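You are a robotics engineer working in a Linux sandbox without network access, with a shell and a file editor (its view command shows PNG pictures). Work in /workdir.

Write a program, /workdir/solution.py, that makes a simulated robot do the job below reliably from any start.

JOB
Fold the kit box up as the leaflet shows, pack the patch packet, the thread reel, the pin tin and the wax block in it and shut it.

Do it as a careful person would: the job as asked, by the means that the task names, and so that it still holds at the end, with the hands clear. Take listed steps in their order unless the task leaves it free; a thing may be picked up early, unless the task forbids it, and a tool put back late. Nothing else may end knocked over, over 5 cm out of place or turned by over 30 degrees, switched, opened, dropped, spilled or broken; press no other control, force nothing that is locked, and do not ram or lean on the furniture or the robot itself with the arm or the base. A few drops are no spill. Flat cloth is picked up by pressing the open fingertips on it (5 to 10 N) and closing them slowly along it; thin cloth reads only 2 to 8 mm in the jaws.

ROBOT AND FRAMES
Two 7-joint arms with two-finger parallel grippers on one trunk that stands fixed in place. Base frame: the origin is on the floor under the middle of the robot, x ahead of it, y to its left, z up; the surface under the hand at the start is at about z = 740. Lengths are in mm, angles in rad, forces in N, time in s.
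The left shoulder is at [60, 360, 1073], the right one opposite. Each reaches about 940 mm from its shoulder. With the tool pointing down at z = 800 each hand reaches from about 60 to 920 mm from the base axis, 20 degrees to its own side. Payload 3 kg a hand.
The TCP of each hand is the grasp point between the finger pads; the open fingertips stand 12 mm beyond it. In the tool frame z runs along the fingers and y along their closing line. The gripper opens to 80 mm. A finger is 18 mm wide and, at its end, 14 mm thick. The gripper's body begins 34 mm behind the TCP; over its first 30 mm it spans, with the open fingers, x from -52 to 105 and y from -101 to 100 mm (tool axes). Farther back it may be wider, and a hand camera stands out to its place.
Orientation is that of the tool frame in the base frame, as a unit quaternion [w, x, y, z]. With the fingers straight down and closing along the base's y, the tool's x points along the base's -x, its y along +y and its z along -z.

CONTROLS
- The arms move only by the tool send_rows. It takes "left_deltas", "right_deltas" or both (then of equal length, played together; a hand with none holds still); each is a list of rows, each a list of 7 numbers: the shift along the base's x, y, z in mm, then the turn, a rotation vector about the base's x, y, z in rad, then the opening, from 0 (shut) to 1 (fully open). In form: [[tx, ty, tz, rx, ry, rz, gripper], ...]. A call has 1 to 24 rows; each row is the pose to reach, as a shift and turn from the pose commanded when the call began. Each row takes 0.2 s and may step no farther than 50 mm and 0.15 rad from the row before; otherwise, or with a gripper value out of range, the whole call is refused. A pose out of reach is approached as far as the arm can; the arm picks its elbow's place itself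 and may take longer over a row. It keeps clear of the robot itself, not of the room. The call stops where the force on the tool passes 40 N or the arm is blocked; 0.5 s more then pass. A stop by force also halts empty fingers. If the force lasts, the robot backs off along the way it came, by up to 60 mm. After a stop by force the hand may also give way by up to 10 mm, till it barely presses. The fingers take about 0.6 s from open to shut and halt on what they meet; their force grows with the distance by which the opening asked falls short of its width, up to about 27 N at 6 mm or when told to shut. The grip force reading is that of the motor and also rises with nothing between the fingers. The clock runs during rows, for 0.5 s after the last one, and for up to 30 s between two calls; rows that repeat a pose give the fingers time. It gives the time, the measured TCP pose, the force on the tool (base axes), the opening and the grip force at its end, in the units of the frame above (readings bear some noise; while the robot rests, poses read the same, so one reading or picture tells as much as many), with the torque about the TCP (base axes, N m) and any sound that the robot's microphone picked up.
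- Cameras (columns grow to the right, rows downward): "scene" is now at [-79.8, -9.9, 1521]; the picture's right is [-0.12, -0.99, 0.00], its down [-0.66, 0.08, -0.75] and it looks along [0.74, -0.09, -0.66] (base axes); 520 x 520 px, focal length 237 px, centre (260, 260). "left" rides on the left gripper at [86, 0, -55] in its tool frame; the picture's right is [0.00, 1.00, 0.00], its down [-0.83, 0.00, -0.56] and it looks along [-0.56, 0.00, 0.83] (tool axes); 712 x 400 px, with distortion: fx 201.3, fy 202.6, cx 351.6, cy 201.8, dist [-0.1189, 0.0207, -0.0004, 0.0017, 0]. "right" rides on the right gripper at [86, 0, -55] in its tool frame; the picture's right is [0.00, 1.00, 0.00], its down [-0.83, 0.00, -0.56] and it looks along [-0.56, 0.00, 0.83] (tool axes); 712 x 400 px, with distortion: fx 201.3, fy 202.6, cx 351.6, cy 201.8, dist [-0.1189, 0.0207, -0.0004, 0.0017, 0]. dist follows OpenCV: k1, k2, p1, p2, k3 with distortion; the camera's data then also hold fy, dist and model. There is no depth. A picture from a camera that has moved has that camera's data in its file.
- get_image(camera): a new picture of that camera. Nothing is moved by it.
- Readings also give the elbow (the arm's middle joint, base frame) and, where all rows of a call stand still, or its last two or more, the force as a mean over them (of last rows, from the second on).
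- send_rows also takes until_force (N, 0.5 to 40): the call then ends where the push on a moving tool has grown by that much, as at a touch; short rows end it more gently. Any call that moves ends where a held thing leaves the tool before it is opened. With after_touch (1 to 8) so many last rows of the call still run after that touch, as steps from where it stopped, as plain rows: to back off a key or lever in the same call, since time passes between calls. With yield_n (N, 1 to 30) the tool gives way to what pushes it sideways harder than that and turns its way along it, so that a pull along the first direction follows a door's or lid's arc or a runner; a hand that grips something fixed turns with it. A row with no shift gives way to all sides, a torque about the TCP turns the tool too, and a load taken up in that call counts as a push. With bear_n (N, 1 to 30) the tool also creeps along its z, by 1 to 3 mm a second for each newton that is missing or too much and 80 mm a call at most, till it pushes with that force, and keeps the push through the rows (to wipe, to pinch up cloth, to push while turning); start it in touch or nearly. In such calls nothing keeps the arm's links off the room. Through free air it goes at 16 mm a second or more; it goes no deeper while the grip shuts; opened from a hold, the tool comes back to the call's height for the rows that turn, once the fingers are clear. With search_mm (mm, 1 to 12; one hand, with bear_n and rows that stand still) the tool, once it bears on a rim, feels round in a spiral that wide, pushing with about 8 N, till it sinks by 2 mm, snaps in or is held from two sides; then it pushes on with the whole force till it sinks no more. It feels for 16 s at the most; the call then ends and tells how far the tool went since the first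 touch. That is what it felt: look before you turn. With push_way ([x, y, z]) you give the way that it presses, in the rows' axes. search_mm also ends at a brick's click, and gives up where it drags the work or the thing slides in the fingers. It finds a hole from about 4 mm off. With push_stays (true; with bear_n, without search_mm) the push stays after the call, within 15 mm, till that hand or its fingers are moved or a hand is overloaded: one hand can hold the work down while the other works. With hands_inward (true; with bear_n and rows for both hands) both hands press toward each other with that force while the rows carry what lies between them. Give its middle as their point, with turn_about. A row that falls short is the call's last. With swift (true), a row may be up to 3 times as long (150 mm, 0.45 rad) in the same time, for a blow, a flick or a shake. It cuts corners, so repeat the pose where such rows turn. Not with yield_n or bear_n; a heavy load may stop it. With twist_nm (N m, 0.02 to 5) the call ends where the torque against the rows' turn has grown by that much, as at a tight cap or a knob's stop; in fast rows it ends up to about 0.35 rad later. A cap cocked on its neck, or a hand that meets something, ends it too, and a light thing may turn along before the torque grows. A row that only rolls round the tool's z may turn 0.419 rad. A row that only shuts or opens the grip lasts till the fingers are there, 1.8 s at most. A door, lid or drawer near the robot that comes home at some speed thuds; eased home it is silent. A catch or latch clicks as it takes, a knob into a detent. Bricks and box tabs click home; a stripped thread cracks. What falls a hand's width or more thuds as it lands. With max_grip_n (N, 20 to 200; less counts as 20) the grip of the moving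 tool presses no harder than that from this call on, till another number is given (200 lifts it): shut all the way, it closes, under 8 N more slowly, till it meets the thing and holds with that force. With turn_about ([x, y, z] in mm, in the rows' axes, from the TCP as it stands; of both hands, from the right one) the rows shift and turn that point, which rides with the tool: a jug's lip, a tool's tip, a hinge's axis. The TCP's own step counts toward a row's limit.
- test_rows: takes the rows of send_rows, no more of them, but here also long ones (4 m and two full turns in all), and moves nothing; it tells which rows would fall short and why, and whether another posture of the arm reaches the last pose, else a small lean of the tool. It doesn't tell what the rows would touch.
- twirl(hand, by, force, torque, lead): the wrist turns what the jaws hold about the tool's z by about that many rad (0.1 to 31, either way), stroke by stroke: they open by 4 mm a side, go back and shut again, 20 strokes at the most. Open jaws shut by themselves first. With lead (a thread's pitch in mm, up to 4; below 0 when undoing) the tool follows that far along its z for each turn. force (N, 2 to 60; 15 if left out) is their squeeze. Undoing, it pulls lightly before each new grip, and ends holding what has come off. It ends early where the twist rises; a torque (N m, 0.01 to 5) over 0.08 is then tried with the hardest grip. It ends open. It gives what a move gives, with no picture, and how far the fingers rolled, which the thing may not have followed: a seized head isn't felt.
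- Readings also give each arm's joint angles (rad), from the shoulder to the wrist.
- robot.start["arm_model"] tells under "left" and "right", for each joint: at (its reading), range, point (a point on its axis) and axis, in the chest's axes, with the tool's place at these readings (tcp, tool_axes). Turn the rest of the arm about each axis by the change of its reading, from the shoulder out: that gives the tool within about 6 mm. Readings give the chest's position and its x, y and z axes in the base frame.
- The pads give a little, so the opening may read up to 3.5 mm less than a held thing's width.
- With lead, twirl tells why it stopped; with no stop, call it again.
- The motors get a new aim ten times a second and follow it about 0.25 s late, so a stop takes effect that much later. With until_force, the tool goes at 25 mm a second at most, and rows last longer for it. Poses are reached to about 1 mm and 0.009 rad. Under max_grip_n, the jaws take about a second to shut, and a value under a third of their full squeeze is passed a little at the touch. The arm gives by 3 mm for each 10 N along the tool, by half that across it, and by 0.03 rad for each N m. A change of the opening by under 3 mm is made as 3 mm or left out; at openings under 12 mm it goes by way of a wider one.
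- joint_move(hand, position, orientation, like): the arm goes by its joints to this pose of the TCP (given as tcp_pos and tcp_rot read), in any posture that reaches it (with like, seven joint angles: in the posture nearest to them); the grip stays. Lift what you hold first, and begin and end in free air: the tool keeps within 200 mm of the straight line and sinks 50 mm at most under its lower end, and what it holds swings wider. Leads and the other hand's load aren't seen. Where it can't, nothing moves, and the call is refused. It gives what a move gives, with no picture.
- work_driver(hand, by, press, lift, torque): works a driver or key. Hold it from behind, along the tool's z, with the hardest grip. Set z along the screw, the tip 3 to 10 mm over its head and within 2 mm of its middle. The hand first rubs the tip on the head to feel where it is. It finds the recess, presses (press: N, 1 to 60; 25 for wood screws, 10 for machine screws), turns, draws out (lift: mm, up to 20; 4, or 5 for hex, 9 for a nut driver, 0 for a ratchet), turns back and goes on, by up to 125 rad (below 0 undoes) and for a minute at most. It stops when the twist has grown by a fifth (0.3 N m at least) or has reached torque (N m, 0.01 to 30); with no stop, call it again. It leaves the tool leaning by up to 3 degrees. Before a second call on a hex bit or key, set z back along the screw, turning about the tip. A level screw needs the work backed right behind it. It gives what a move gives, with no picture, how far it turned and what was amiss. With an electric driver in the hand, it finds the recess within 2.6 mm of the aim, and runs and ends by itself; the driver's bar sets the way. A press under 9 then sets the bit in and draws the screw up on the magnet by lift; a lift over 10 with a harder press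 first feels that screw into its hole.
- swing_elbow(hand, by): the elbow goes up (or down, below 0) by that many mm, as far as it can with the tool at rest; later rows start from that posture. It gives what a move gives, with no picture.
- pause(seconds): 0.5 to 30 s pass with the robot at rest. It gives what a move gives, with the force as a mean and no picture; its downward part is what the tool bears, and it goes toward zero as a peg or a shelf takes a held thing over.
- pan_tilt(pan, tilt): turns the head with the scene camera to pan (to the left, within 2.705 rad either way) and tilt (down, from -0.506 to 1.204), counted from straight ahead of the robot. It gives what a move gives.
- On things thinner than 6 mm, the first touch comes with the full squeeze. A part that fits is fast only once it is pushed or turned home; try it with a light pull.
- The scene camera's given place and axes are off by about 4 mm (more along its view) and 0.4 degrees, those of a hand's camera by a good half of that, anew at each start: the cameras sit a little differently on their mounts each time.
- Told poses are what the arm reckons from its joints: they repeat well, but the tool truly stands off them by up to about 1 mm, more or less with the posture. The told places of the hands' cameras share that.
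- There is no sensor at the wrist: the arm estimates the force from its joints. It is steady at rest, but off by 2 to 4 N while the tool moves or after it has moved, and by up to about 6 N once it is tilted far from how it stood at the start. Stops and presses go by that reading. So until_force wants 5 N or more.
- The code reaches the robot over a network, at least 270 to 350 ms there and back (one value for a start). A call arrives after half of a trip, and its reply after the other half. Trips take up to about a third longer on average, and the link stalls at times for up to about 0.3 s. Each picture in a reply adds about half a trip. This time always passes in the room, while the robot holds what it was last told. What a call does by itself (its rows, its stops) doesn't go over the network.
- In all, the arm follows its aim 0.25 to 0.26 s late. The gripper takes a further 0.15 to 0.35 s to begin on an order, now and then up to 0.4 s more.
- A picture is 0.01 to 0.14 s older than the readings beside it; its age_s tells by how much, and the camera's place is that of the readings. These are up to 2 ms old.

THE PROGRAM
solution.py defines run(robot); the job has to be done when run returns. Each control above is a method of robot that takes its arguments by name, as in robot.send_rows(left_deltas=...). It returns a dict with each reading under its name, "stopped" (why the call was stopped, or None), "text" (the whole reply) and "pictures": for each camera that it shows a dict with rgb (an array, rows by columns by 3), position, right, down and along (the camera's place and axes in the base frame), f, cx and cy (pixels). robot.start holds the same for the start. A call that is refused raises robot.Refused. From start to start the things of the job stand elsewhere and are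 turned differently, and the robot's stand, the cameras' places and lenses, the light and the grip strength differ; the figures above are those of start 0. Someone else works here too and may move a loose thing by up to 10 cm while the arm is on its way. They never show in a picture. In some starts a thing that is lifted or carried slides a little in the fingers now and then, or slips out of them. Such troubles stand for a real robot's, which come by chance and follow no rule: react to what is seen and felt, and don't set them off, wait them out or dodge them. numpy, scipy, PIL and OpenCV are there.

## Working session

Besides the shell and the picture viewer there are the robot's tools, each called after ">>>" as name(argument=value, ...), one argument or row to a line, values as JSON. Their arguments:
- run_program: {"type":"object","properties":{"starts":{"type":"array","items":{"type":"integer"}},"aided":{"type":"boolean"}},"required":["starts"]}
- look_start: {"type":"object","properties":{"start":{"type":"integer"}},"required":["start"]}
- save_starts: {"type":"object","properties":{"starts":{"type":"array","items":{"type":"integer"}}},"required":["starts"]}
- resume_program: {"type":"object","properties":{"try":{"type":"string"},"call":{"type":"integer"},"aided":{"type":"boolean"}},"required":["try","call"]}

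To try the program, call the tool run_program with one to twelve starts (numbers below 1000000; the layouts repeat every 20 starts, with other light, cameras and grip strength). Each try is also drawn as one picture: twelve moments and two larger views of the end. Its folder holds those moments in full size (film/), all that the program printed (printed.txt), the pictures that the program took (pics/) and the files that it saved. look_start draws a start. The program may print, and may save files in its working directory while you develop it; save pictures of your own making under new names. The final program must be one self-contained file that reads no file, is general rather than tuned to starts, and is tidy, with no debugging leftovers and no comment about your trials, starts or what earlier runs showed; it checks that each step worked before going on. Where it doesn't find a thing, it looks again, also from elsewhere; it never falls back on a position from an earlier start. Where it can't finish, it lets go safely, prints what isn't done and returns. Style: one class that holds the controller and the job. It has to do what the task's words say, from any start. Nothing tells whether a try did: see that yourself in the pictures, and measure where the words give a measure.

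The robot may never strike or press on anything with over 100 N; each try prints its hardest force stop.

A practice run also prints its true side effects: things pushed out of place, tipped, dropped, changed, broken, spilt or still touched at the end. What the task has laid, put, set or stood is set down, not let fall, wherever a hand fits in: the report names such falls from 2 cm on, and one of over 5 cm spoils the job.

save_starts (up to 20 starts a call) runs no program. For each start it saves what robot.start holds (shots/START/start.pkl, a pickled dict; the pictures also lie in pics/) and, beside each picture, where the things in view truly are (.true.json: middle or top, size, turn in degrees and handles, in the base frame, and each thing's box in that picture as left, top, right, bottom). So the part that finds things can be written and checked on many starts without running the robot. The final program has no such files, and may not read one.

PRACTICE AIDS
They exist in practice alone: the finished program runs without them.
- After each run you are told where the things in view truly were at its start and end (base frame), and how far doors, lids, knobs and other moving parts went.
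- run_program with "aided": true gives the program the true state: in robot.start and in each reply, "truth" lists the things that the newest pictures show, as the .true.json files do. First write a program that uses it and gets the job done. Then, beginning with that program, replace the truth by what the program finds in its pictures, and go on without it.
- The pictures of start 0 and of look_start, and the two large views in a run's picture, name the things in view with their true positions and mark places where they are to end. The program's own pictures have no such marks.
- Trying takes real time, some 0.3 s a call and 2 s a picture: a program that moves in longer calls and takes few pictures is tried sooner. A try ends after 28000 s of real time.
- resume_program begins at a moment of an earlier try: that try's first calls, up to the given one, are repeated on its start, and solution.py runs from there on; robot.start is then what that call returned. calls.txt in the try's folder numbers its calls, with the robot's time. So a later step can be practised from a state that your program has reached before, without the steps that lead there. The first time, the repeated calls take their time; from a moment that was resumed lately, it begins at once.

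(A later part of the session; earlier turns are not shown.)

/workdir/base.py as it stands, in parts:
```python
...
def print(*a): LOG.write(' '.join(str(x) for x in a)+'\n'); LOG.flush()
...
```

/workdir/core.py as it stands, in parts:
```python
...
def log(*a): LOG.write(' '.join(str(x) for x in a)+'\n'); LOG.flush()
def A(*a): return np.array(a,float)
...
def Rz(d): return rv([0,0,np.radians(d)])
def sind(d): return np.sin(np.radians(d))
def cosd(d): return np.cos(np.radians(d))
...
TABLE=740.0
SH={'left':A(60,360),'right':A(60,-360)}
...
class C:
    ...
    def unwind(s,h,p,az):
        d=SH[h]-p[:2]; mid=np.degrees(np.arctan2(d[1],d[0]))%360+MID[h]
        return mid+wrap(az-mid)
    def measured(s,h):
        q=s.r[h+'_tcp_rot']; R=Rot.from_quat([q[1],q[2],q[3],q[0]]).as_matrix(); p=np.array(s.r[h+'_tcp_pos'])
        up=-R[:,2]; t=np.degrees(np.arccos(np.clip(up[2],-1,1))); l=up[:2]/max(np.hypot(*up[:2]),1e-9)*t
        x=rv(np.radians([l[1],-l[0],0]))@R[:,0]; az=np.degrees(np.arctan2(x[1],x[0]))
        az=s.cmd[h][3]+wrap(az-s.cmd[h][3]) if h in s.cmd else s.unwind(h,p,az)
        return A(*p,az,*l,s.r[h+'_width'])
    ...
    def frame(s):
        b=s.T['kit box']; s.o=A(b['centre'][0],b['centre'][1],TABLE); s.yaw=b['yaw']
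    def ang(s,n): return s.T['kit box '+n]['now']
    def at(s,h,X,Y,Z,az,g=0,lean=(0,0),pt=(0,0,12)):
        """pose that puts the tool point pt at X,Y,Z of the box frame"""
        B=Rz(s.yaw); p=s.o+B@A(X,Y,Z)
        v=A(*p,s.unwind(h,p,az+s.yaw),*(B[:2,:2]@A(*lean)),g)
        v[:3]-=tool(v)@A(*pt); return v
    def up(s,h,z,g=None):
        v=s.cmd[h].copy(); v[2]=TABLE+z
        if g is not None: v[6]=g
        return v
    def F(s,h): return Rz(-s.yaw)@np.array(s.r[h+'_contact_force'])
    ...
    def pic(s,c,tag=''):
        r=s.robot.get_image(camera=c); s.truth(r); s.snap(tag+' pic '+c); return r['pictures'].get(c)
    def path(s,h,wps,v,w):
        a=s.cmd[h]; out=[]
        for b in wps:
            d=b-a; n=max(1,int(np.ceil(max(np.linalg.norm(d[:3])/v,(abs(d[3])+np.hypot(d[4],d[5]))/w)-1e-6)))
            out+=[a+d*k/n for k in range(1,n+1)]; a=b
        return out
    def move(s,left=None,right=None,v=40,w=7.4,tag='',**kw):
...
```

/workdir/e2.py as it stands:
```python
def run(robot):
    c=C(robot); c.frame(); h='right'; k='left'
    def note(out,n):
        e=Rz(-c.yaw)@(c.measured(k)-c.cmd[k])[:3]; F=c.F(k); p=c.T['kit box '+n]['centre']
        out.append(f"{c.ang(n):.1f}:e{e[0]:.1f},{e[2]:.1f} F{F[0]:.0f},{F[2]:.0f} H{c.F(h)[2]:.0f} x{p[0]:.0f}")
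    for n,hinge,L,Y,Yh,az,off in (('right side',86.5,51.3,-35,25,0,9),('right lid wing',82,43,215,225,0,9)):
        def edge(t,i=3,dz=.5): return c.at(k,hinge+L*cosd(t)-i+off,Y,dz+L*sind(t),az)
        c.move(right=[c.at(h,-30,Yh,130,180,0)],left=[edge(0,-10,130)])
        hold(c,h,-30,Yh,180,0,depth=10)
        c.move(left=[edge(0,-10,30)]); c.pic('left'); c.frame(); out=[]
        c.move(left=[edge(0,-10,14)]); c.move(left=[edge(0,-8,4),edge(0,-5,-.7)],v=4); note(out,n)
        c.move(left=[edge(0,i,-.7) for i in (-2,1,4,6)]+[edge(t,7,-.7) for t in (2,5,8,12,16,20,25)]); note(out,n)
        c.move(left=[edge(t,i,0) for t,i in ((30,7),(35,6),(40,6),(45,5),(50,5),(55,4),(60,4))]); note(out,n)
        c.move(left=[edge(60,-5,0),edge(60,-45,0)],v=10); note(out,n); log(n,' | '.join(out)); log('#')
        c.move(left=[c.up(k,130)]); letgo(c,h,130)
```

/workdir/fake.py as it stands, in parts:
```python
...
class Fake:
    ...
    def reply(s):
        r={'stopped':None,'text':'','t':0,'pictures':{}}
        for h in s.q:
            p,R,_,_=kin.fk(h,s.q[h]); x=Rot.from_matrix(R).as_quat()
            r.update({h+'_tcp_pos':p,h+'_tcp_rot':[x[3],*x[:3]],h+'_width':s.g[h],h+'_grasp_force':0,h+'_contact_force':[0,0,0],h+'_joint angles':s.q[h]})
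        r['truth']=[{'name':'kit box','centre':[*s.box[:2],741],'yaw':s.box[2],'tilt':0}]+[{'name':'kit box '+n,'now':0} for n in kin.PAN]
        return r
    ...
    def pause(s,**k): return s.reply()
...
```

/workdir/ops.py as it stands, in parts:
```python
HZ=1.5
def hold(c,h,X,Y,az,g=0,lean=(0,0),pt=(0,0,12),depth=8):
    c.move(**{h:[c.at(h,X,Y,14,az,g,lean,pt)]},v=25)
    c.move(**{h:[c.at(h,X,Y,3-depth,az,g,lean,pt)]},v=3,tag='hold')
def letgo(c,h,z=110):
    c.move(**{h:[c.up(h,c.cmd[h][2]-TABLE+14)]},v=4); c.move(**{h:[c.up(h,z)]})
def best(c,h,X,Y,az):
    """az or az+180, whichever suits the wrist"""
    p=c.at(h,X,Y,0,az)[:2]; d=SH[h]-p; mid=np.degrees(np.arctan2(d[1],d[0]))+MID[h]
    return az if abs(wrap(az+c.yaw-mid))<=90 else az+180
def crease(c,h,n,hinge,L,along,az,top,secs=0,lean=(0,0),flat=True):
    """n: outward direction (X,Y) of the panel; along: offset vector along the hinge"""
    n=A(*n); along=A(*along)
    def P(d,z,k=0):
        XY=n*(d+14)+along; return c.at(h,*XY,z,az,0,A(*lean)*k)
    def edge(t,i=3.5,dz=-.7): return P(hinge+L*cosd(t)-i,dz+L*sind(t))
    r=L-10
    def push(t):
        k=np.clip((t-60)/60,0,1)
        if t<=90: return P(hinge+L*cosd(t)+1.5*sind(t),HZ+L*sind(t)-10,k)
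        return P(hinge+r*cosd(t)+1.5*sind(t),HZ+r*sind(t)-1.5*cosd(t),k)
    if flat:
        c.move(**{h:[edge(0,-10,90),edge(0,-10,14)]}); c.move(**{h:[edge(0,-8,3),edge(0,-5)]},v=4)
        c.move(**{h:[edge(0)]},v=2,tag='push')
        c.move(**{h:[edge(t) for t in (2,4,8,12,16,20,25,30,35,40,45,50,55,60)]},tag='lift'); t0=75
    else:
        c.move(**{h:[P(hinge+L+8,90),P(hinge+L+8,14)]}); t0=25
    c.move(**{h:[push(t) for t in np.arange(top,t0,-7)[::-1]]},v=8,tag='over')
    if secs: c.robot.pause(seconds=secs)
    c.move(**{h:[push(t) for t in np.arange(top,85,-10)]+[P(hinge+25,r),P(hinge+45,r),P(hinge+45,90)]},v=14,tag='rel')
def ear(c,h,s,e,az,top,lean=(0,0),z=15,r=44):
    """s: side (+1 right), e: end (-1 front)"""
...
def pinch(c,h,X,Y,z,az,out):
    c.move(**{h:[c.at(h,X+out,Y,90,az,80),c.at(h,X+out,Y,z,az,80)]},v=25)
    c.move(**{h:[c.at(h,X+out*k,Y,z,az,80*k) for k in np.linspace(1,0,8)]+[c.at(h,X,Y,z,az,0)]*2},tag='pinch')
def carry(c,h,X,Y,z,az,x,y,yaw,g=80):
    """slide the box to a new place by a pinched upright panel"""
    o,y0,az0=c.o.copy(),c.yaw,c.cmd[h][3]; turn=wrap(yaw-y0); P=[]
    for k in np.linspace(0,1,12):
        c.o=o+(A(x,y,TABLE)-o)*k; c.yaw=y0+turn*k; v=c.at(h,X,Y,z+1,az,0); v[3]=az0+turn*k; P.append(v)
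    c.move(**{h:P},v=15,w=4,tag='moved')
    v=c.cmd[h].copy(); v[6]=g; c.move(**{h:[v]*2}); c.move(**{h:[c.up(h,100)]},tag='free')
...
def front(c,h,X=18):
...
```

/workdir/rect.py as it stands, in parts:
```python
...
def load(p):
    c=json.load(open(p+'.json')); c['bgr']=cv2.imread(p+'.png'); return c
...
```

```bash
cd /workdir && python3 - <<'E'
s=open('core.py').read()
s=s.replace("            extra={","""            odd=[l for l in r['text'].split('\\n') if any(w in l for w in('short','clear','reach','limit','lean')) ]
            if odd: log('    EXTRA',' / '.join(odd)[:400])
            extra={""")
open('core.py','w').write(s)
s=open('fake.py').read()
s=s.replace("{'name':'kit box '+n,'now':0}","{'name':'kit box '+n,'now':0,'centre':[0,0,0]}")
open('fake.py','w').write(s)
E
cat core.py ops.py e2.py > solution.py; python3 fake.py 600 -53 161; cat runs/018*/calls.txt | tr '\n' ';'; python3 - <<'E'
import pickle,numpy as np
for s in pickle.load(open('/workdir/runs/018_start10/snaps.pkl','rb')): print(s['q'])
E
```

```text
!! 0  lr hands 78 arms 21 ikerr 0.2 lim 0.59 q6 0.59 leaflet 132
!! 1  r hands 97 arms 5 ikerr 0.0 lim 1.00 q6 0.56 leaflet 66
!! 2 hold r hands 120 arms 5 ikerr 0.0 lim 0.95 q6 0.53 leaflet 54
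!! 3  l hands 97 arms 6 ikerr 0.0 lim 0.71 q6 0.38 leaflet 54
!! 5  l hands 92 arms 24 ikerr 0.0 lim 0.76 q6 0.33 leaflet 54
!! 6  l hands 78 arms 10 ikerr 0.0 lim 0.79 q6 0.33 leaflet 54
!! 7  l hands 62 arms -13 ikerr 0.0 lim 0.82 q6 0.41 leaflet 54
!! 8  l hands 71 arms -6 ikerr 0.1 lim 0.70 q6 0.39 leaflet 54
!! 9  l hands 117 arms 15 ikerr 0.0 lim 0.68 q6 0.47 leaflet 54
!! 10  r hands 125 arms 15 ikerr 0.0 lim 0.96 q6 0.54 leaflet 56
!! 11  r hands 105 arms 18 ikerr 0.0 lim 1.07 q6 0.61 leaflet 83
!! 12  lr hands 69 arms -42 ikerr 0.0 lim 0.65 q6 0.57 leaflet 135
!! 13  r hands 69 arms -44 ikerr 0.0 lim 0.65 q6 0.32 leaflet 119
!! 14 hold r hands 105 arms -30 ikerr 0.0 lim 0.70 q6 0.28 leaflet 107
!! 15  l hands 69 arms -33 ikerr 0.0 lim 0.96 q6 0.66 leaflet 107
!! 16  l hands 69 arms -32 ikerr 0.2 lim 0.92 q6 0.64 leaflet 107
!! 17  l hands 64 arms -40 ikerr 0.0 lim 0.88 q6 0.63 leaflet 107
!! 18  l hands 48 arms -50 ikerr 0.0 lim 0.86 q6 0.63 leaflet 107
!! 19  l hands 36 arms -61 ikerr 0.0 lim 0.90 q6 0.69 leaflet 107
!! 20  l hands 44 arms -53 ikerr 0.1 lim 0.92 q6 0.65 leaflet 107
!! 21  l hands 90 arms -23 ikerr 0.0 lim 1.05 q6 0.69 leaflet 107
!! 22  r hands 110 arms -20 ikerr 0.0 lim 0.70 q6 0.29 leaflet 109
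!! 23  r hands 82 arms -29 ikerr 0.0 lim 0.65 q6 0.38 leaflet 136
1 5.1 s send_rows;2 7.0 s send_rows;3 9.3 s send_rows;4 10.8 s send_rows;5 11.2 s get_image;6 12.4 s send_rows;7 14.2 s send_rows;8 17.3 s send_rows;9 19.4 s send_rows;10 21.4 s send_rows;11 22.6 s send_rows;12 24.3 s send_rows;13 25.8 s send_rows;14 27.5 s send_rows;15 29.4 s send_rows;16 31.6 s send_rows;17 33.5 s send_rows;{'left': [0.374, 0.234, 0.304, 2.332, -0.127, 0.59, 0.443], 'right': [0.086, 0.784, 0.365, 1.866, -0.48, 0.578, -2.051]}
{'left': [0.443, 0.483, 0.209, 2.297, -0.267, 0.382, 0.545], 'right': [0.086, 0.784, 0.365, 1.866, -0.48, 0.578, -2.051]}
{'left': [0.571, 0.391, 0.326, 2.135, -0.209, 0.644, 0.709], 'right': [-0.093, 0.613, 0.316, 2.194, -0.483, 0.398, -2.192]}
{'left': [0.639, 0.611, 0.239, 2.096, -0.311, 0.471, 0.782], 'right': [-0.094, 0.609, 0.319, 2.196, -0.483, 0.4, -2.19]}
```

View /workdir/runs/018_start10/film.png

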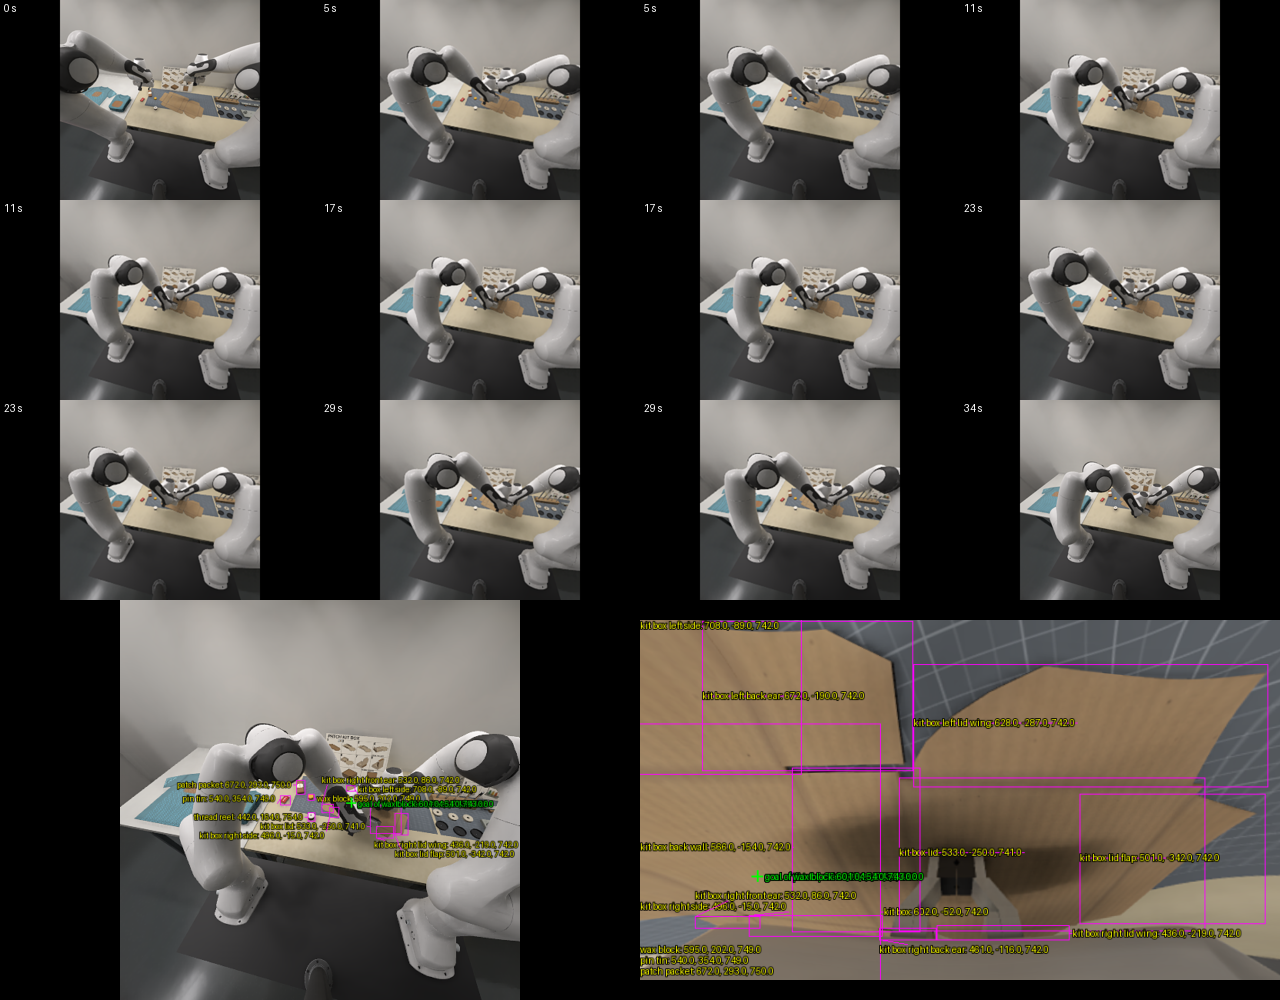

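```bash
cd /workdir
cat > e2.py <<'E'
def run(robot):
    c=C(robot); c.frame(); h='right'; k='left'
    def note(out,n):
        e=Rz(-c.yaw)@(c.measured(k)-c.cmd[k])[:3]; g=Rz(-c.yaw)@(c.measured(h)-c.cmd[h])[:3]; F=c.F(k); p=c.T['kit box']['centre']
        out.append(f"{c.ang(n):.1f}:e{e[0]:.1f},{e[2]:.1f} F{F[0]:.0f},{F[2]:.0f} H{c.F(h)[0]:.0f},{c.F(h)[2]:.0f} g{g[0]:.1f} x{p[0]:.0f}")
    az,off,I={600:(0,9,11),564:(270,14,11),606:(270,14,8),547:(0,9,14)}[int(c.o[0])]
    n,hinge,L,Y,Yh='right side',86.5,51.3,-45,45
    def edge(t,i=3,dz=.5): return c.at(k,hinge+L*cosd(t)-i+off,Y,dz+L*sind(t),az)
    c.move(right=[c.at(h,-25,Yh,130,180,0)],left=[edge(0,-10,130)])
    hold(c,h,-25,Yh,180,0,depth=11)
    c.move(left=[edge(0,-10,30)]); c.pic('left'); c.frame(); out=[]
    c.move(left=[edge(0,-10,14)]); c.move(left=[edge(0,-8,4),edge(0,-5,-.7)],v=4); note(out,n)
    c.move(left=[edge(0,i,-.7) for i in np.linspace(0,I,5)]); note(out,n)
    for tt in ((2,5,8),(11,14),(17,20),(25,30)):
        c.move(left=[edge(t,I,-.7) for t in tt]); note(out,n)
    c.move(left=[edge(30,-5,0),edge(30,-20,0)],v=10); note(out,n); log(az,I,' | '.join(out)); log('#')
    c.move(left=[c.up(k,60)]); letgo(c,h,60)
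E
cat core.py ops.py e2.py > solution.py; python3 fake.py 600 -53 161 | head -4;python3 fake.py 547 -131 154 | head -12
```

```text
!! 1  r hands 97 arms 11 ikerr 0.0 lim 1.03 q6 0.52 leaflet 75
!! 2 hold r hands 116 arms 11 ikerr 0.0 lim 0.99 q6 0.49 leaflet 62
!! 3  l hands 97 arms 11 ikerr 0.0 lim 0.70 q6 0.37 leaflet 62
!! 8  l hands 75 arms 24 ikerr 0.0 lim 0.82 q6 0.37 leaflet 62
!! 1  r hands 97 arms 8 ikerr 0.0 lim 0.71 q6 0.34 leaflet 127
!! 2 hold r hands 116 arms 8 ikerr 0.0 lim 0.75 q6 0.31 leaflet 114
!! 3  l hands 97 arms 8 ikerr 0.0 lim 0.74 q6 0.40 leaflet 114
!! 7  l hands 73 arms 23 ikerr 0.0 lim 0.87 q6 0.39 leaflet 114
!! 8  l hands 72 arms 19 ikerr 0.0 lim 0.87 q6 0.40 leaflet 114
!! 9  l hands 70 arms 16 ikerr 0.0 lim 0.87 q6 0.41 leaflet 114
!! 10  l hands 66 arms 10 ikerr 0.0 lim 0.87 q6 0.43 leaflet 114
!! 11  l hands 76 arms 16 ikerr 0.1 lim 0.76 q6 0.38 leaflet 114
!! 12  l hands 101 arms 23 ikerr 0.0 lim 0.75 q6 0.43 leaflet 114
!! 13  r hands 100 arms 24 ikerr 0.0 lim 0.76 q6 0.31 leaflet 116
```

>>> run_program(
  starts=[10,18,17],
  aided=true,
)

```text
start 10: the program ran to its end; ended at 28 s after 16 calls; force stops 0; side effects: none; picture: runs/019_start10/film.png
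truly, at the start (base frame, mm): kit box middle [600.0, -53.0, 741.0], turned 161.0 degrees; patch packet middle [672.0, 293.0, 750.0], turned 21.0 degrees; kit box inside top [599.0, -55.0, 743.0], turned 161.0 degrees; thread reel middle [442.0, 164.0, 754.0], turned -60.0 degrees; pin tin middle [540.0, 354.0, 749.0], turned -16.0 degrees; wax block middle [595.0, 202.0, 749.0], turned -26.0 degrees; kit box left back ear middle [671.0, -191.0, 741.0], turned to 0.0 degrees (shut 90.0, open 0.0); kit box back wall middle [565.0, -155.0, 741.0], turned to -0.0 degrees (shut 90.0, open 0.0); kit box left lid wing middle [627.0, -287.0, 741.0], turned to 0.0 degrees (shut 90.0, open 0.0); kit box left side middle [706.0, -90.0, 741.0], turned to 0.0 degrees (shut 90.0, open 0.0); kit box lid middle [532.0, -251.0, 741.0], turned to 0.0 degrees (shut 90.0, open 0.0); kit box right front ear middle [529.0, 85.0, 741.0], turned to -0.0 degrees (shut 90.0, open 0.0); kit box right back ear middle [459.0, -118.0, 741.0], turned to 0.0 degrees (shut 90.0, open 0.0); box leaflet middle [894.0, -45.0, 873.0], turned -88.0 degrees; kit box right lid wing middle [435.0, -221.0, 741.0], turned to 0.0 degrees (shut 90.0, open 0.0); kit box left front ear middle [741.0, 12.0, 741.0], turned to -0.0 degrees (shut 90.0, open 0.0)
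truly, at the end (base frame, mm): kit box middle [603.0, -53.0, 741.0], turned 159.0 degrees; patch packet middle [672.0, 293.0, 750.0], turned 21.0 degrees; kit box inside top [602.0, -54.0, 743.0], turned 159.0 degrees; thread reel middle [442.0, 164.0, 754.0], turned -60.0 degrees; pin tin middle [540.0, 354.0, 749.0], turned -16.0 degrees; wax block middle [595.0, 202.0, 749.0], turned -26.0 degrees; kit box right side middle [498.0, -13.0, 742.0], turned to 0.9 degrees (shut 90.0, open 0.0); kit box back wall middle [565.0, -153.0, 741.0], turned to 0.0 degrees (shut 90.0, open 0.0); kit box right front ear middle [536.0, 87.0, 742.0], turned to 0.0 degrees (shut 90.0, open 0.0); kit box left side middle [708.0, -92.0, 742.0], turned to 0.0 degrees (shut 90.0, open 0.0); kit box left back ear middle [670.0, -192.0, 742.0], turned to 0.0 degrees (shut 90.0, open 0.0); kit box right back ear middle [461.0, -113.0, 742.0], turned to 0.1 degrees (shut 90.0, open 0.0); kit box front wall middle [641.0, 48.0, 742.0], turned to 0.0 degrees (shut 90.0, open 0.0); kit box lid middle [529.0, -249.0, 741.0], turned to -0.0 degrees (shut 90.0, open 0.0); kit box left front ear middle [746.0, 9.0, 742.0], turned to 0.0 degrees (shut 90.0, open 0.0); kit box wall top middle [651.0, 75.0, 742.0], turned to 0.0 degrees (shut 90.0, open 0.0)
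truly, parts that move: kit box left back ear turns from 90 (shut) to 0 (open) degrees: 0 at the start, 0 to 0 on the way, 0 at the end; kit box back wall turns from 90 (shut) to 0 (open) degrees: -0 at the start, -0 to -0 on the way, 0 at the end; kit box left lid wing turns from 90 (shut) to 0 (open) degrees: 0 at the start, 0 to 0 on the way, 0 at the end; kit box left side turns from 90 (shut) to 0 (open) degrees: 0 at the start, 0 to 0 on the way, 0 at the end; kit box lid turns from 90 (shut) to 0 (open) degrees: 0 at the start, 0 to 0 on the way, -0 at the end; kit box right front ear turns from 90 (shut) to 0 (open) degrees: -0 at the start, -0 to -0 on the way, 0 at the end; kit box right back ear turns from 90 (shut) to 0 (open) degrees: 0 at the start, 0 to 0.1 on the way, 0.1 at the end; kit box right lid wing turns from 90 (shut) to 0 (open) degrees: 0 at the start, 0 to 0 on the way, 0 at the end

start 18: the program crashed; ended at 16 s after 8 calls; force stops 1, the hardest at 40 N; side effects: kit box is still touched; picture: runs/019_start18/film.png
truly, at the start (base frame, mm): kit box middle [564.0, -88.0, 741.0], turned 155.0 degrees; patch packet middle [692.0, 237.0, 750.0], turned -77.0 degrees; kit box inside top [563.0, -89.0, 743.0], turned 155.0 degrees; thread reel middle [412.0, 159.0, 754.0], turned -73.0 degrees; pin tin middle [814.0, 211.0, 749.0], turned -23.0 degrees; wax block middle [604.0, 294.0, 749.0], turned 95.0 degrees; kit box back wall middle [519.0, -185.0, 741.0], turned to -0.0 degrees (shut 90.0, open 0.0); kit box right side middle [462.0, -41.0, 741.0], turned to 0.0 degrees (shut 90.0, open 0.0); kit box right back ear middle [418.0, -138.0, 741.0], turned to 0.0 degrees (shut 90.0, open 0.0); kit box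 left side middle [666.0, -135.0, 741.0], turned to 0.0 degrees (shut 90.0, open 0.0); kit box front wall middle [609.0, 10.0, 741.0], turned to -0.0 degrees (shut 90.0, open 0.0); kit box left back ear middle [621.0, -232.0, 741.0], turned to 0.0 degrees (shut 90.0, open 0.0); kit box right front ear middle [508.0, 57.0, 741.0], turned to -0.0 degrees (shut 90.0, open 0.0); kit box lid middle [476.0, -278.0, 741.0], turned to 0.0 degrees (shut 90.0, open 0.0); kit box right lid wing middle [382.0, -238.0, 741.0], turned to 0.0 degrees (shut 90.0, open 0.0); kit box wall top middle [621.0, 36.0, 741.0], turned to -0.0 degrees (shut 90.0, open 0.0)
truly, at the end (base frame, mm): kit box middle [565.0, -87.0, 741.0], turned 155.0 degrees; patch packet middle [692.0, 237.0, 750.0], turned -77.0 degrees; kit box inside top [564.0, -89.0, 743.0], turned 155.0 degrees; thread reel middle [412.0, 159.0, 754.0], turned -73.0 degrees; wax block middle [604.0, 294.0, 749.0], turned 95.0 degrees; kit box right side middle [463.0, -40.0, 742.0], turned to 0.0 degrees (shut 90.0, open 0.0); kit box back wall middle [520.0, -185.0, 741.0], turned to 0.0 degrees (shut 90.0, open 0.0); kit box right front ear middle [508.0, 57.0, 742.0], turned to 0.0 degrees (shut 90.0, open 0.0); kit box left side middle [667.0, -134.0, 742.0], turned to 0.0 degrees (shut 90.0, open 0.0); kit box left back ear middle [622.0, -231.0, 742.0], turned to 0.0 degrees (shut 90.0, open 0.0); kit box right back ear middle [418.0, -137.0, 742.0], turned to 0.0 degrees (shut 90.0, open 0.0); kit box front wall middle [610.0, 10.0, 742.0], turned to 0.0 degrees (shut 90.0, open 0.0); kit box lid middle [477.0, -277.0, 741.0], turned to -0.0 degrees (shut 90.0, open 0.0); kit box left front ear middle [712.0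, -37.0, 742.0], turned to 0.0 degrees (shut 90.0, open 0.0); kit box wall top middle [622.0, 36.0, 742.0], turned to -0.0 degrees (shut 90.0, open 0.0); kit box left lid wing middle [568.0, -323.0, 742.0], turned to 0.0 degrees (shut 90.0, open 0.0)
truly, parts that move: kit box back wall turns from 90 (shut) to 0 (open) degrees: -0 at the start, -0 to -0 on the way, 0 at the end; kit box right side turns from 90 (shut) to 0 (open) degrees: 0 at the start, 0 to 0 on the way, 0 at the end; kit box right back ear turns from 90 (shut) to 0 (open) degrees: 0 at the start, 0 to 0 on the way, 0 at the end; kit box left side turns from 90 (shut) to 0 (open) degrees: 0 at the start, 0 to 0 on the way, 0 at the end; kit box front wall turns from 90 (shut) to 0 (open) degrees: -0 at the start, -0 to -0 on the way, 0 at the end; kit box left back ear turns from 90 (shut) to 0 (open) degrees: 0 at the start, 0 to 0 on the way, 0 at the end; kit box right front ear turns from 90 (shut) to 0 (open) degrees: -0 at the start, -0 to -0 on the way, 0 at the end; kit box lid turns from 90 (shut) to 0 (open) degrees: 0 at the start, 0 to 0 on the way, -0 at the end
Traceback (most recent call last):
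  File "solution.py", line 186, in run
    c.move(left=[edge(0,i,-.7) for i in np.linspace(0,I,5)]); note(out,n)
    ~~~~~~^^^^^^^^^^^^^^^^^^^^^^^^^^^^^^^^^^^^^^^^^^^^^^^^^^
  File "solution.py", line 87, in move
    if 'until_force' not in kw: s.snap('STOP'); raise Stopped(r['stopped'])
                                                ^^^^^^^^^^^^^^^^^^^^^^^^^^^
<run_path>.Stopped: stopped in row 2 (left hand): the force on the tool passed its limit at 40 N (the readings are from after the stop); the commanded pose is now the measured one

start 17: the program ran to its end; ended at 27 s after 16 calls; force stops 0; side effects: none; picture: runs/019_start17/film.png
truly, at the start (base frame, mm): kit box middle [606.0, -115.0, 741.0], turned 161.0 degrees; patch packet middle [770.0, 181.0, 750.0], turned -88.0 degrees; kit box inside top [605.0, -117.0, 743.0], turned 161.0 degrees; thread reel middle [635.0, 187.0, 754.0], turned -86.0 degrees; pin tin middle [842.0, -86.0, 749.0], turned 161.0 degrees; wax block middle [687.0, 106.0, 749.0], turned 50.0 degrees; kit box left back ear middle [676.0, -253.0, 741.0], turned to 0.0 degrees (shut 90.0, open 0.0); kit box left side middle [712.0, -152.0, 741.0], turned to 0.0 degrees (shut 90.0, open 0.0); folded teal t-shirt middle [544.0, 436.0, 791.0], turned -90.0 degrees; kit box back wall middle [570.0, -216.0, 741.0], turned to -0.0 degrees (shut 90.0, open 0.0); folded teal t-shirt middle [546.0, 442.0, 771.0], turned -89.0 degrees; kit box left lid wing middle [631.0, -349.0, 741.0], turned to 0.0 degrees (shut 90.0, open 0.0); folded teal t-shirt middle [534.0, 436.0, 750.0], turned -91.0 degrees; kit box lid middle [536.0, -312.0, 741.0], turned to 0.0 degrees (shut 90.0, open 0.0); kit box left front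 ear middle [747.0, -51.0, 741.0], turned to -0.0 degrees (shut 90.0, open 0.0); kit box front wall middle [642.0, -14.0, 741.0], turned to -0.0 degrees (shut 90.0, open 0.0)
truly, at the end (base frame, mm): kit box middle [607.0, -115.0, 742.0], turned 160.0 degrees; patch packet middle [770.0, 181.0, 750.0], turned -88.0 degrees; kit box inside top [606.0, -116.0, 743.0], turned 160.0 degrees; thread reel middle [635.0, 187.0, 754.0], turned -86.0 degrees; wax block middle [687.0, 106.0, 749.0], turned 50.0 degrees; kit box right side middle [502.0, -77.0, 745.0], turned to 7.3 degrees (shut 90.0, open 0.0); kit box back wall middle [571.0, -215.0, 742.0], turned to -0.0 degrees (shut 90.0, open 0.0); kit box right front ear middle [538.0, 24.0, 745.0], turned to 0.0 degrees (shut 90.0, open 0.0); kit box left side middle [712.0, -153.0, 742.0], turned to 0.0 degrees (shut 90.0, open 0.0); kit box left back ear middle [676.0, -253.0, 742.0], turned to 0.0 degrees (shut 90.0, open 0.0); kit box right back ear middle [466.0, -177.0, 745.0], turned to 0.0 degrees (shut 90.0, open 0.0); kit box front wall middle [643.0, -14.0, 742.0], turned to 0.0 degrees (shut 90.0, open 0.0); kit box lid middle [536.0, -311.0, 741.0], turned to 0.0 degrees (shut 90.0, open 0.0); kit box left front ear middle [749.0, -51.0, 742.0], turned to 0.0 degrees (shut 90.0, open 0.0); kit box wall top middle [653.0, 14.0, 742.0], turned to -0.0 degrees (shut 90.0, open 0.0); kit box left lid wing middle [630.0, -349.0, 742.0], turned to 0.0 degrees (shut 90.0, open 0.0)
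truly, parts that move: kit box left back ear turns from 90 (shut) to 0 (open) degrees: 0 at the start, 0 to 0 on the way, 0 at the end; kit box left side turns from 90 (shut) to 0 (open) degrees: 0 at the start, 0 to 0 on the way, 0 at the end; kit box back wall turns from 90 (shut) to 0 (open) degrees: -0 at the start, -0 to -0 on the way, -0 at the end; kit box left lid wing turns from 90 (shut) to 0 (open) degrees: 0 at the start, 0 to 0 on the way, 0 at the end; kit box lid turns from 90 (shut) to 0 (open) degrees: 0 at the start, 0 to 0 on the way, 0 at the end; kit box left front ear turns from 90 (shut) to 0 (open) degrees: -0 at the start, -0 to -0 on the way, 0 at the end; kit box front wall turns from 90 (shut) to 0 (open) degrees: -0 at the start, -0 to -0 on the way, 0 at the end; kit box right side turns from 90 (shut) to 0 (open) degrees: 0 at the start, 0 to 26.3 on the way, 7.3 at the end
```

```bash
cd /workdir && for d in $(ls -d runs/* | tail -3); do grep -v '^ *#' $d/log.txt; done
```

```text
hold r tcp[-25.6  44.7  15. ] e[-0.6 -0.3 11. ] F[ 6.   8.6 26.3] w=0.0 gf=30.5 
0 11 0.0:e0.4,0.7 F3,1 H3,25 g-1.0 x601 | 0.0:e5.1,0.7 F17,5 H-3,21 g-4.0 x606 | 4.9:e4.9,-2.2 F12,-4 H-3,21 g-4.2 x606 | 0.9:e0.5,0.2 F2,-2 H-3,21 g-4.4 x606 | 0.9:e1.0,0.6 F2,-3 H-3,21 g-4.4 x606 | 0.9:e0.6,-0.2 F2,-4 H-3,21 g-4.3 x606 | 0.9:e0.1,0.4 F-1,-2 H-3,21 g-4.2 x606
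hold r tcp[-26.1  45.1  15.5] e[-1.1  0.1 11.5] F[ 5.   7.3 24.5] w=0.0 gf=17.3 
270 8 0.0:e0.5,1.0 F-2,0 H4,24 g-1.5 x606 | 0.0:e5.2,1.2 F12,6 H1,23 g-1.8 x607 | 4.2:e3.5,-2.3 F6,-3 H-1,22 g-3.2 x609 | 10.0:e3.6,-2.5 F7,-5 H-2,22 g-3.5 x609 | 15.3:e3.8,-2.9 F7,-5 H-3,22 g-3.7 x609 | 26.3:e3.9,-2.0 F9,-2 H-3,21 g-3.6 x609 | 7.3:e0.9,0.3 F-2,-1 H-3,21 g-3.7 x610
hold r tcp[-25.1  44.9  15.2] e[-0.1 -0.1 11.2] F[ 7.   9.8 26.2] w=0.0 gf=23.7 
 l tcp[154.6 -44.5  11.9] e[13.8  0.5  0.6] F[ 1.5 -0.2 -0.1] w=1.4 gf=3.4 stopped in row 2 (left hand): the force on the tool passed its limit a
    EXTRA stopped in row 2 (left hand): the force on the tool passed its limit at 40 N (the readings are from after the stop); the commanded pose is now the measured one
```

```bash
cd /workdir
python3 - <<'E'
s=open('ops.py').read()
a=s.index('def crease'); b=s.index('def ear')
s=s[:a]+'''def lift(c,h,k,n,hinge,L,along,az,I=12):
    """raise a flat panel by its cut edge; k holds. n: outward direction"""
    n=A(*n); along=A(*along); k0=c.cmd[k].copy(); N=np.r_[Rz(c.yaw)[:2,:2]@n,0,0,0,0,0]
    def edge(t,i,dz=-.7): return c.at(h,*(n*(hinge+L*cosd(t)-i+14)+along),dz+L*sind(t),az)
    c.move(**{h:[edge(0,-12,90),edge(0,-12,14)]}); c.move(**{h:[edge(0,-10,4),edge(0,-8,1),edge(0,-6)]},v=2)
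    S=[(0,i) for i in np.arange(-4.5,4.6,1.5)]+[(0,7),(2,I-2),(5,I),(9,I),(13,I),(18,I),(24,I),(30,I),(36,I-1),(42,I-2),(48,I-4),(54,I-5),(60,I-6)]
    share=lambda i:max(0,i-3)/2
    c.move(**{h:[edge(t,i-share(i)) for t,i in S],k:[k0+N*share(i) for t,i in S]},tag='lift')
    c.move(**{h:[edge(60,i) for i in(0,-6,-16,-30,-45)],k:[k0]*5}); c.move(**{h:[c.up(h,100)]},tag='rel')
def bend(c,h,n,hinge,L,along,az,top,secs=0,lean=(0,0)):
    n=A(*n); along=A(*along); r=L-10
    def P(d,z,k=0): return c.at(h,*(n*(d+14)+along),z,az,0,A(*lean)*k)
    def push(t):
        k=np.clip((t-60)/60,0,1)
        if t<=90: return P(hinge+L*cosd(t)+1.5*sind(t),max(5,HZ+L*sind(t)-10),k)
        return P(hinge+r*cosd(t)+1.5*sind(t),HZ+r*sind(t)-1.5*cosd(t),k)
    c.move(**{h:[P(hinge+L+10,90),P(hinge+L+10,14)]})
    c.move(**{h:[P(hinge+L+5,5)]+[push(t) for t in np.arange(top,14,-7)[::-1]]},v=8,tag='over')
    if secs: c.robot.pause(seconds=secs)
    c.move(**{h:[push(t) for t in np.arange(top,85,-10)]+[P(hinge+25,r),P(hinge+45,r),P(hinge+45,90)]},v=14,tag='rel')
def rehold(c,h,X,Y,az,g,depth=9,z=75):
    c.move(**{h:[c.up(h,c.cmd[h][2]-TABLE+14)]},v=4); c.move(**{h:[c.up(h,z),c.at(h,X,Y,z-12,az,g)]}); hold(c,h,X,Y,az,g,depth=depth)
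'''+s[b:]
s=s.replace("""    c.move(**{h:[edge(0,-10,90),edge(0,-10,14)]}); c.move(**{h:[edge(0,-8,3),edge(0,-5)]},v=4)
    c.move(**{h:[edge(0)]},v=2,tag='push')
    c.move(**{h:[edge(t,np.interp(t,[0,10,47],[3.5,1.5,-1.5]),np.interp(t,[0,10,47],[-.7,-2,-9])) for t in (1,2,4,6,9,12,16,20,25,30,35,41,47)]},tag='lift')
""","""    c.move(**{h:[edge(0,-12,90),edge(0,-12,14)]}); c.move(**{h:[edge(0,-10,4),edge(0,-8,1),edge(0,-6)]},v=2)
    c.move(**{h:[edge(0,i) for i in np.arange(-4.5,6.1,1.5)]+[edge(t,np.interp(t,[0,4,10,47],[6,8,6,1]),np.interp(t,[0,10,47],[-.7,-1,-9])) for t in (1,2,4,6,9,12,16,20,25,30,35,41,47)]},tag='lift')
""")
open('ops.py','w').write(s)
E
cat > e1.py <<'E'
OTHER={'left':'right','right':'left'}
def first(c,h,e):
    k=OTHER[h]; aw=90*e; ah=best(c,k,0,-105*e,0)
    c.move(**{k:[c.at(k,-25,-45*e,130,180,0)],h:[c.at(h,165,45*e,130,aw)]})
    c.pic(h); c.frame()
    hold(c,k,-25,-45*e,180,0,depth=12)
    lift(c,h,k,(1,0),86.5,51.3,(0,45*e),aw)
    rehold(c,k,-20,-105*e,180,80); c.frame()
    bend(c,h,(1,0),86.5,51.3,(0,55*e),aw,100)
    pinch(c,h,86.5,55*e,22,aw,16)
    letgo(c,k,75); y=SH[k][1]*1.1; c.move(**{k:[A(480,y,c.cmd[k][2],*c.cmd[k][3:]),A(450,y,950,c.unwind(k,A(450,y),180),0,0,80)]})
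    carry(c,h,86.5,55*e,22,aw,500,-150,180)
    if type(c.robot).__name__=='Fake': c.robot.box=[500,-150,180]
def run(robot):
    c=C(robot); c.frame(); first(c,*globals().get('FIRST',('left',-1)))
    if 'FIRST' in globals(): return
    c.move(left=[c.at('left',-165,-45,130,270)]); c.move(right=[c.at('right',25,45,130,0,0)])
    c.pic('left'); c.frame()
    hold(c,'right',25,45,0,0,depth=12)
    lift(c,'left','right',(-1,0),86.5,51.3,(0,-45),270)
    rehold(c,'right',0,105,0,80); c.pic('right'); c.frame()
    for s in (-1,1): bend(c,'left',(s,0),86.5,51.3,(0,-55),270,139,20,lean=(0,-6))
    for s in (-1,1): ear(c,'left',s,-1,270,140,lean=(0,-15))
    c.move(left=[c.at('left',0,-220,120,270),c.at('left',18,-220,120,360)])
    c.pic('left')
    rehold(c,'right',-55,95,180,80,z=90); c.frame()
    front(c,'left')
    c.pic('left')
E
cat > fall.py <<'E'
import sys,os,json,numpy as np
from fake import *
from multiprocessing import Pool
os.makedirs('/tmp/fk',exist_ok=True); sys.path.insert(0,'/workdir'); os.chdir('/tmp/fk'); import solution
def one(s):
    t=[t for c in('scene','left','right') for t in json.load(open(f'/workdir/shots/{s}/pics/000_{c}.true.json'))['things'] if t['name']=='kit box'][0]; out=f"{s} {t['centre'][0]:.0f},{t['centre'][1]:.0f},{t['yaw']%360:.0f}"
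    for o in (('left',-1),('left',1),('right',1)):
        solution.FIRST=o
        r=Fake(solution,start=s,box=[*t['centre'][:2],t['yaw']]); solution.run(r); W=np.array([w for _,_,w in r.rep])
        out+=' | h%.0f a%.0f@%d e%.0f l%.1f q%.1f'%(W[:,0].min(),W[:,1].min(),W[:,1].argmin(),W[:,2].max(),W[:,3].min(),W[:,4].min())
    return out
for o in Pool(4).map(one,range(20)): print(o)
E
cat core.py ops.py e1.py > solution.py; nproc; time python3 fall.py;  python3 fake.py 600 -53 161
```

```text
2
0 634,-253,178 | h12 a-49@0 e0 l0.3 q0.3 | h-37 a-111@3 e27 l0.0 q0.3 | h-6 a8@6 e425 l0.0 q0.1
1 678,-190,176 | h12 a-19@0 e0 l0.3 q0.3 | h-39 a-113@16 e9 l0.0 q0.3 | h-5 a3@6 e434 l0.0 q0.1
2 539,-228,69 | h12 a12@19 e0 l0.3 q0.1 | h12 a-9@15 e0 l0.0 q0.3 | h-37 a-121@13 e424 l0.0 q0.2
3 643,-188,155 | h12 a20@5 e0 l0.3 q0.3 | h-38 a-102@15 e0 l0.0 q0.3 | h-0 a-82@20 e425 l0.0 q0.1
4 578,-199,192 | h-2 a-45@0 e0 l0.3 q0.3 | h-38 a-118@13 e0 l0.3 q0.3 | h12 a20@5 e0 l0.2 q0.1
5 634,-109,186 | h12 a-28@0 e0 l0.3 q0.3 | h-38 a-115@18 e0 l0.1 q0.3 | h12 a20@5 e0 l0.3 q0.1
6 559,-195,180 | h12 a-25@6 e0 l0.3 q0.3 | h-38 a-118@18 e0 l0.2 q0.3 | h12 a20@6 e0 l0.2 q0.0
7 437,-201,181 | h12 a-44@4 e0 l0.2 q0.1 | h-21 a-114@16 e0 l0.2 q0.2 | h12 a20@6 e35 l0.0 q0.3
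8 527,-164,87 | h12 a20@6 e0 l0.3 q0.1 | h12 a-16@15 e0 l0.0 q0.3 | h-31 a-119@5 e0 l0.0 q0.2
9 620,-66,185 | h-14 a-53@0 e0 l0.3 q0.3 | h-38 a-114@16 e0 l0.0 q0.3 | h12 a20@5 e0 l0.3 q0.1
10 600,-53,161 | h12 a20@5 e0 l0.3 q0.3 | h-37 a-89@15 e0 l0.0 q0.3 | h12 a-12@6 e0 l0.3 q0.2
11 587,-146,203 | h12 a-35@6 e0 l0.3 q0.3 | h-39 a-120@17 e0 l0.3 q0.3 | h12 a20@5 e0 l0.3 q0.1
12 591,-235,127 | h12 a20@5 e0 l0.3 q0.2 | h-18 a-65@13 e0 l0.0 q0.3 | h-15 a-86@5 e23 l0.0 q0.2
13 569,-270,146 | h12 a5@5 e0 l0.3 q0.2 | h-38 a-88@15 e0 l0.0 q0.3 | h-9 a-39@6 e17 l0.0 q0.0
14 567,-225,155 | h12 a5@5 e0 l0.3 q0.2 | h-37 a-91@15 e0 l0.0 q0.3 | h12 a-7@6 e0 l0.2 q0.1
15 553,-28,204 | h-1 a-41@0 e0 l0.1 q0.3 | h-39 a-124@14 e0 l0.1 q0.3 | h12 a20@5 e0 l0.3 q0.1
16 520,-172,214 | h12 a-61@6 e0 l0.0 q0.3 | h-39 a-125@15 e0 l0.0 q0.3 | h12 a20@5 e0 l0.1 q0.0
17 606,-115,161 | h12 a20@5 e0 l0.3 q0.3 | h-39 a-93@19 e0 l0.0 q0.3 | h12 a-7@6 e0 l0.3 q0.1
18 564,-88,155 | h12 a20@5 e0 l0.3 q0.3 | h-27 a-79@15 e0 l0.0 q0.3 | h12 a-14@6 e0 l0.2 q0.1
19 547,-131,154 | h12 a20@5 e0 l0.3 q0.2 | h-18 a-78@19 e0 l0.0 q0.3 | h12 a-12@6 e0 l0.2 q0.1
!! 5 lift lr hands 12 arms 20 ikerr 0.0 lim 0.75 q6 0.32 leaflet 62
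!! 25  r hands 55 arms 24 ikerr 0.0 lim 0.32 q6 0.51 leaflet 92
!! 29  l hands 48 arms 20 ikerr 0.0 lim 0.61 q6 0.89 leaflet 22
!! 30 lift lr hands 12 arms 12 ikerr 0.0 lim 0.56 q6 0.21 leaflet 24
!! 31  lr hands 18 arms 16 ikerr 0.2 lim 0.56 q6 0.21 leaflet 38
!! 58 roll l hands 63 arms 66 ikerr 0.1 lim 0.47 q6 -0.10 leaflet 104
!! 59 wall l hands 60 arms 64 ikerr 0.1 lim 0.46 q6 -0.10 leaflet 104
!! 60 over80 l hands 39 arms 39 ikerr 0.0 lim 0.66 q6 0.09 leaflet 104
!! 61 over100 l hands 18 arms 23 ikerr 0.2 lim 0.88 q6 0.31 leaflet 104
!! 62 over120 l hands 10 arms 19 ikerr 0.1 lim 1.05 q6 0.53 leaflet 104
!! 63 over140 l hands 9 arms 19 ikerr 0.0 lim 1.08 q6 0.55 leaflet 104
!! 64 over155 l hands 9 arms 19 ikerr 0.0 lim 1.06 q6 0.54 leaflet 104
!! 65 squeeze l hands 9 arms 20 ikerr 0.0 lim 1.05 q6 0.51 leaflet 104
!! 66 rel l hands 10 arms 22 ikerr 0.0 lim 1.02 q6 0.51 leaflet 104
real	0m26.790s
user	0m51.273s
sys	0m0.508s
```

>>> run_program(
  starts=[10],
  aided=true,
)

```text
start 10: the program crashed; ended at 81 s after 33 calls; force stops 1, the hardest at 51 N; side effects: kit box is still touched; picture: runs/020_start10/film.png
truly, at the start (base frame, mm): kit box middle [600.0, -53.0, 741.0], turned 161.0 degrees; patch packet middle [672.0, 293.0, 750.0], turned 21.0 degrees; kit box inside top [599.0, -55.0, 743.0], turned 161.0 degrees; thread reel middle [442.0, 164.0, 754.0], turned -60.0 degrees; pin tin middle [540.0, 354.0, 749.0], turned -16.0 degrees; wax block middle [595.0, 202.0, 749.0], turned -26.0 degrees; kit box left back ear middle [671.0, -191.0, 741.0], turned to 0.0 degrees (shut 90.0, open 0.0); kit box back wall middle [565.0, -155.0, 741.0], turned to -0.0 degrees (shut 90.0, open 0.0); kit box left lid wing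 middle [627.0, -287.0, 741.0], turned to 0.0 degrees (shut 90.0, open 0.0); kit box left side middle [706.0, -90.0, 741.0], turned to 0.0 degrees (shut 90.0, open 0.0); kit box lid middle [532.0, -251.0, 741.0], turned to 0.0 degrees (shut 90.0, open 0.0); kit box right front ear middle [529.0, 85.0, 741.0], turned to -0.0 degrees (shut 90.0, open 0.0); kit box right back ear middle [459.0, -118.0, 741.0], turned to 0.0 degrees (shut 90.0, open 0.0); box leaflet middle [894.0, -45.0, 873.0], turned -88.0 degrees; kit box right lid wing middle [435.0, -221.0, 741.0], turned to 0.0 degrees (shut 90.0, open 0.0); kit box left front ear middle [741.0, 12.0, 741.0], turned to -0.0 degrees (shut 90.0, open 0.0)
truly, at the end (base frame, mm): kit box middle [510.0, -149.0, 741.0], turned 179.0 degrees; patch packet middle [672.0, 293.0, 750.0], turned 21.0 degrees; kit box inside top [510.0, -150.0, 743.0], turned 179.0 degrees; thread reel middle [442.0, 164.0, 754.0], turned -60.0 degrees; pin tin middle [540.0, 354.0, 749.0], turned -16.0 degrees; wax block middle [595.0, 202.0, 749.0], turned -26.0 degrees; kit box left side middle [622.0, -151.0, 742.0], turned to 0.8 degrees (shut 90.0, open 0.0); kit box back wall middle [508.0, -256.0, 741.0], turned to 0.0 degrees (shut 90.0, open 0.0); kit box left front ear middle [625.0, -44.0, 742.0], turned to 0.1 degrees (shut 90.0, open 0.0); kit box right side middle [407.0, -146.0, 761.0], turned to 48.9 degrees (shut 90.0, open 0.0); kit box right back ear middle [405.0, -253.0, 761.0], turned to 0.0 degrees (shut 90.0, open 0.0); kit box left back ear middle [620.0, -258.0, 742.0], turned to 0.3 degrees (shut 90.0, open 0.0); kit box front wall middle [513.0, -41.0, 742.0], turned to 0.0 degrees (shut 90.0, open 0.0);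 kit box lid middle [506.0, -358.0, 741.0], turned to -0.0 degrees (shut 90.0, open 0.0); kit box right front ear middle [409.0, -39.0, 761.0], turned to 0.0 degrees (shut 90.0, open 0.0); kit box wall top middle [513.0, -12.0, 742.0], turned to -0.0 degrees (shut 90.0, open 0.0)
truly, parts that move: kit box left back ear turns from 90 (shut) to 0 (open) degrees: 0 at the start, 0 to 0.3 on the way, 0.3 at the end; kit box back wall turns from 90 (shut) to 0 (open) degrees: -0 at the start, -0.1 to -0 on the way, 0 at the end; kit box left lid wing turns from 90 (shut) to 0 (open) degrees: 0 at the start, 0 to 0.1 on the way, 0.1 at the end; kit box left side turns from 90 (shut) to 0 (open) degrees: 0 at the start, 0 to 0.8 on the way, 0.8 at the end; kit box lid turns from 90 (shut) to 0 (open) degrees: 0 at the start, 0 to 0 on the way, -0 at the end; kit box right front ear turns from 90 (shut) to 0 (open) degrees: -0 at the start, -0 to -0 on the way, 0 at the end; kit box right back ear turns from 90 (shut) to 0 (open) degrees: 0 at the start, 0 to 0 on the way, 0 at the end; kit box right lid wing turns from 90 (shut) to 0 (open) degrees: 0 at the start, 0 to 0 on the way, 0 at the end
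Traceback (most recent call last):
  File "solution.py", line 194, in run
    lift(c,'left','right',(-1,0),86.5,51.3,(0,-45),270)
    ~~~~^^^^^^^^^^^^^^^^^^^^^^^^^^^^^^^^^^^^^^^^^^^^^^^
  File "solution.py", line 108, in lift
    c.move(**{h:[edge(t,i-share(i)) for t,i in S],k:[k0+N*share(i) for t,i in S]},tag='lift')
    ~~~~~~^^^^^^^^^^^^^^^^^^^^^^^^^^^^^^^^^^^^^^^^^^^^^^^^^^^^^^^^^^^^^^^^^^^^^^^^^^^^^^^^^^^
  File "solution.py", line 87, in move
    if 'until_force' not in kw: s.snap('STOP'); raise Stopped(r['stopped'])
                                                ^^^^^^^^^^^^^^^^^^^^^^^^^^^
<run_path>.Stopped: stopped in row 10 (right hand): the force on the tool passed its limit at 51 N (the readings are from after the stop); the commanded pose is now the measured one
```

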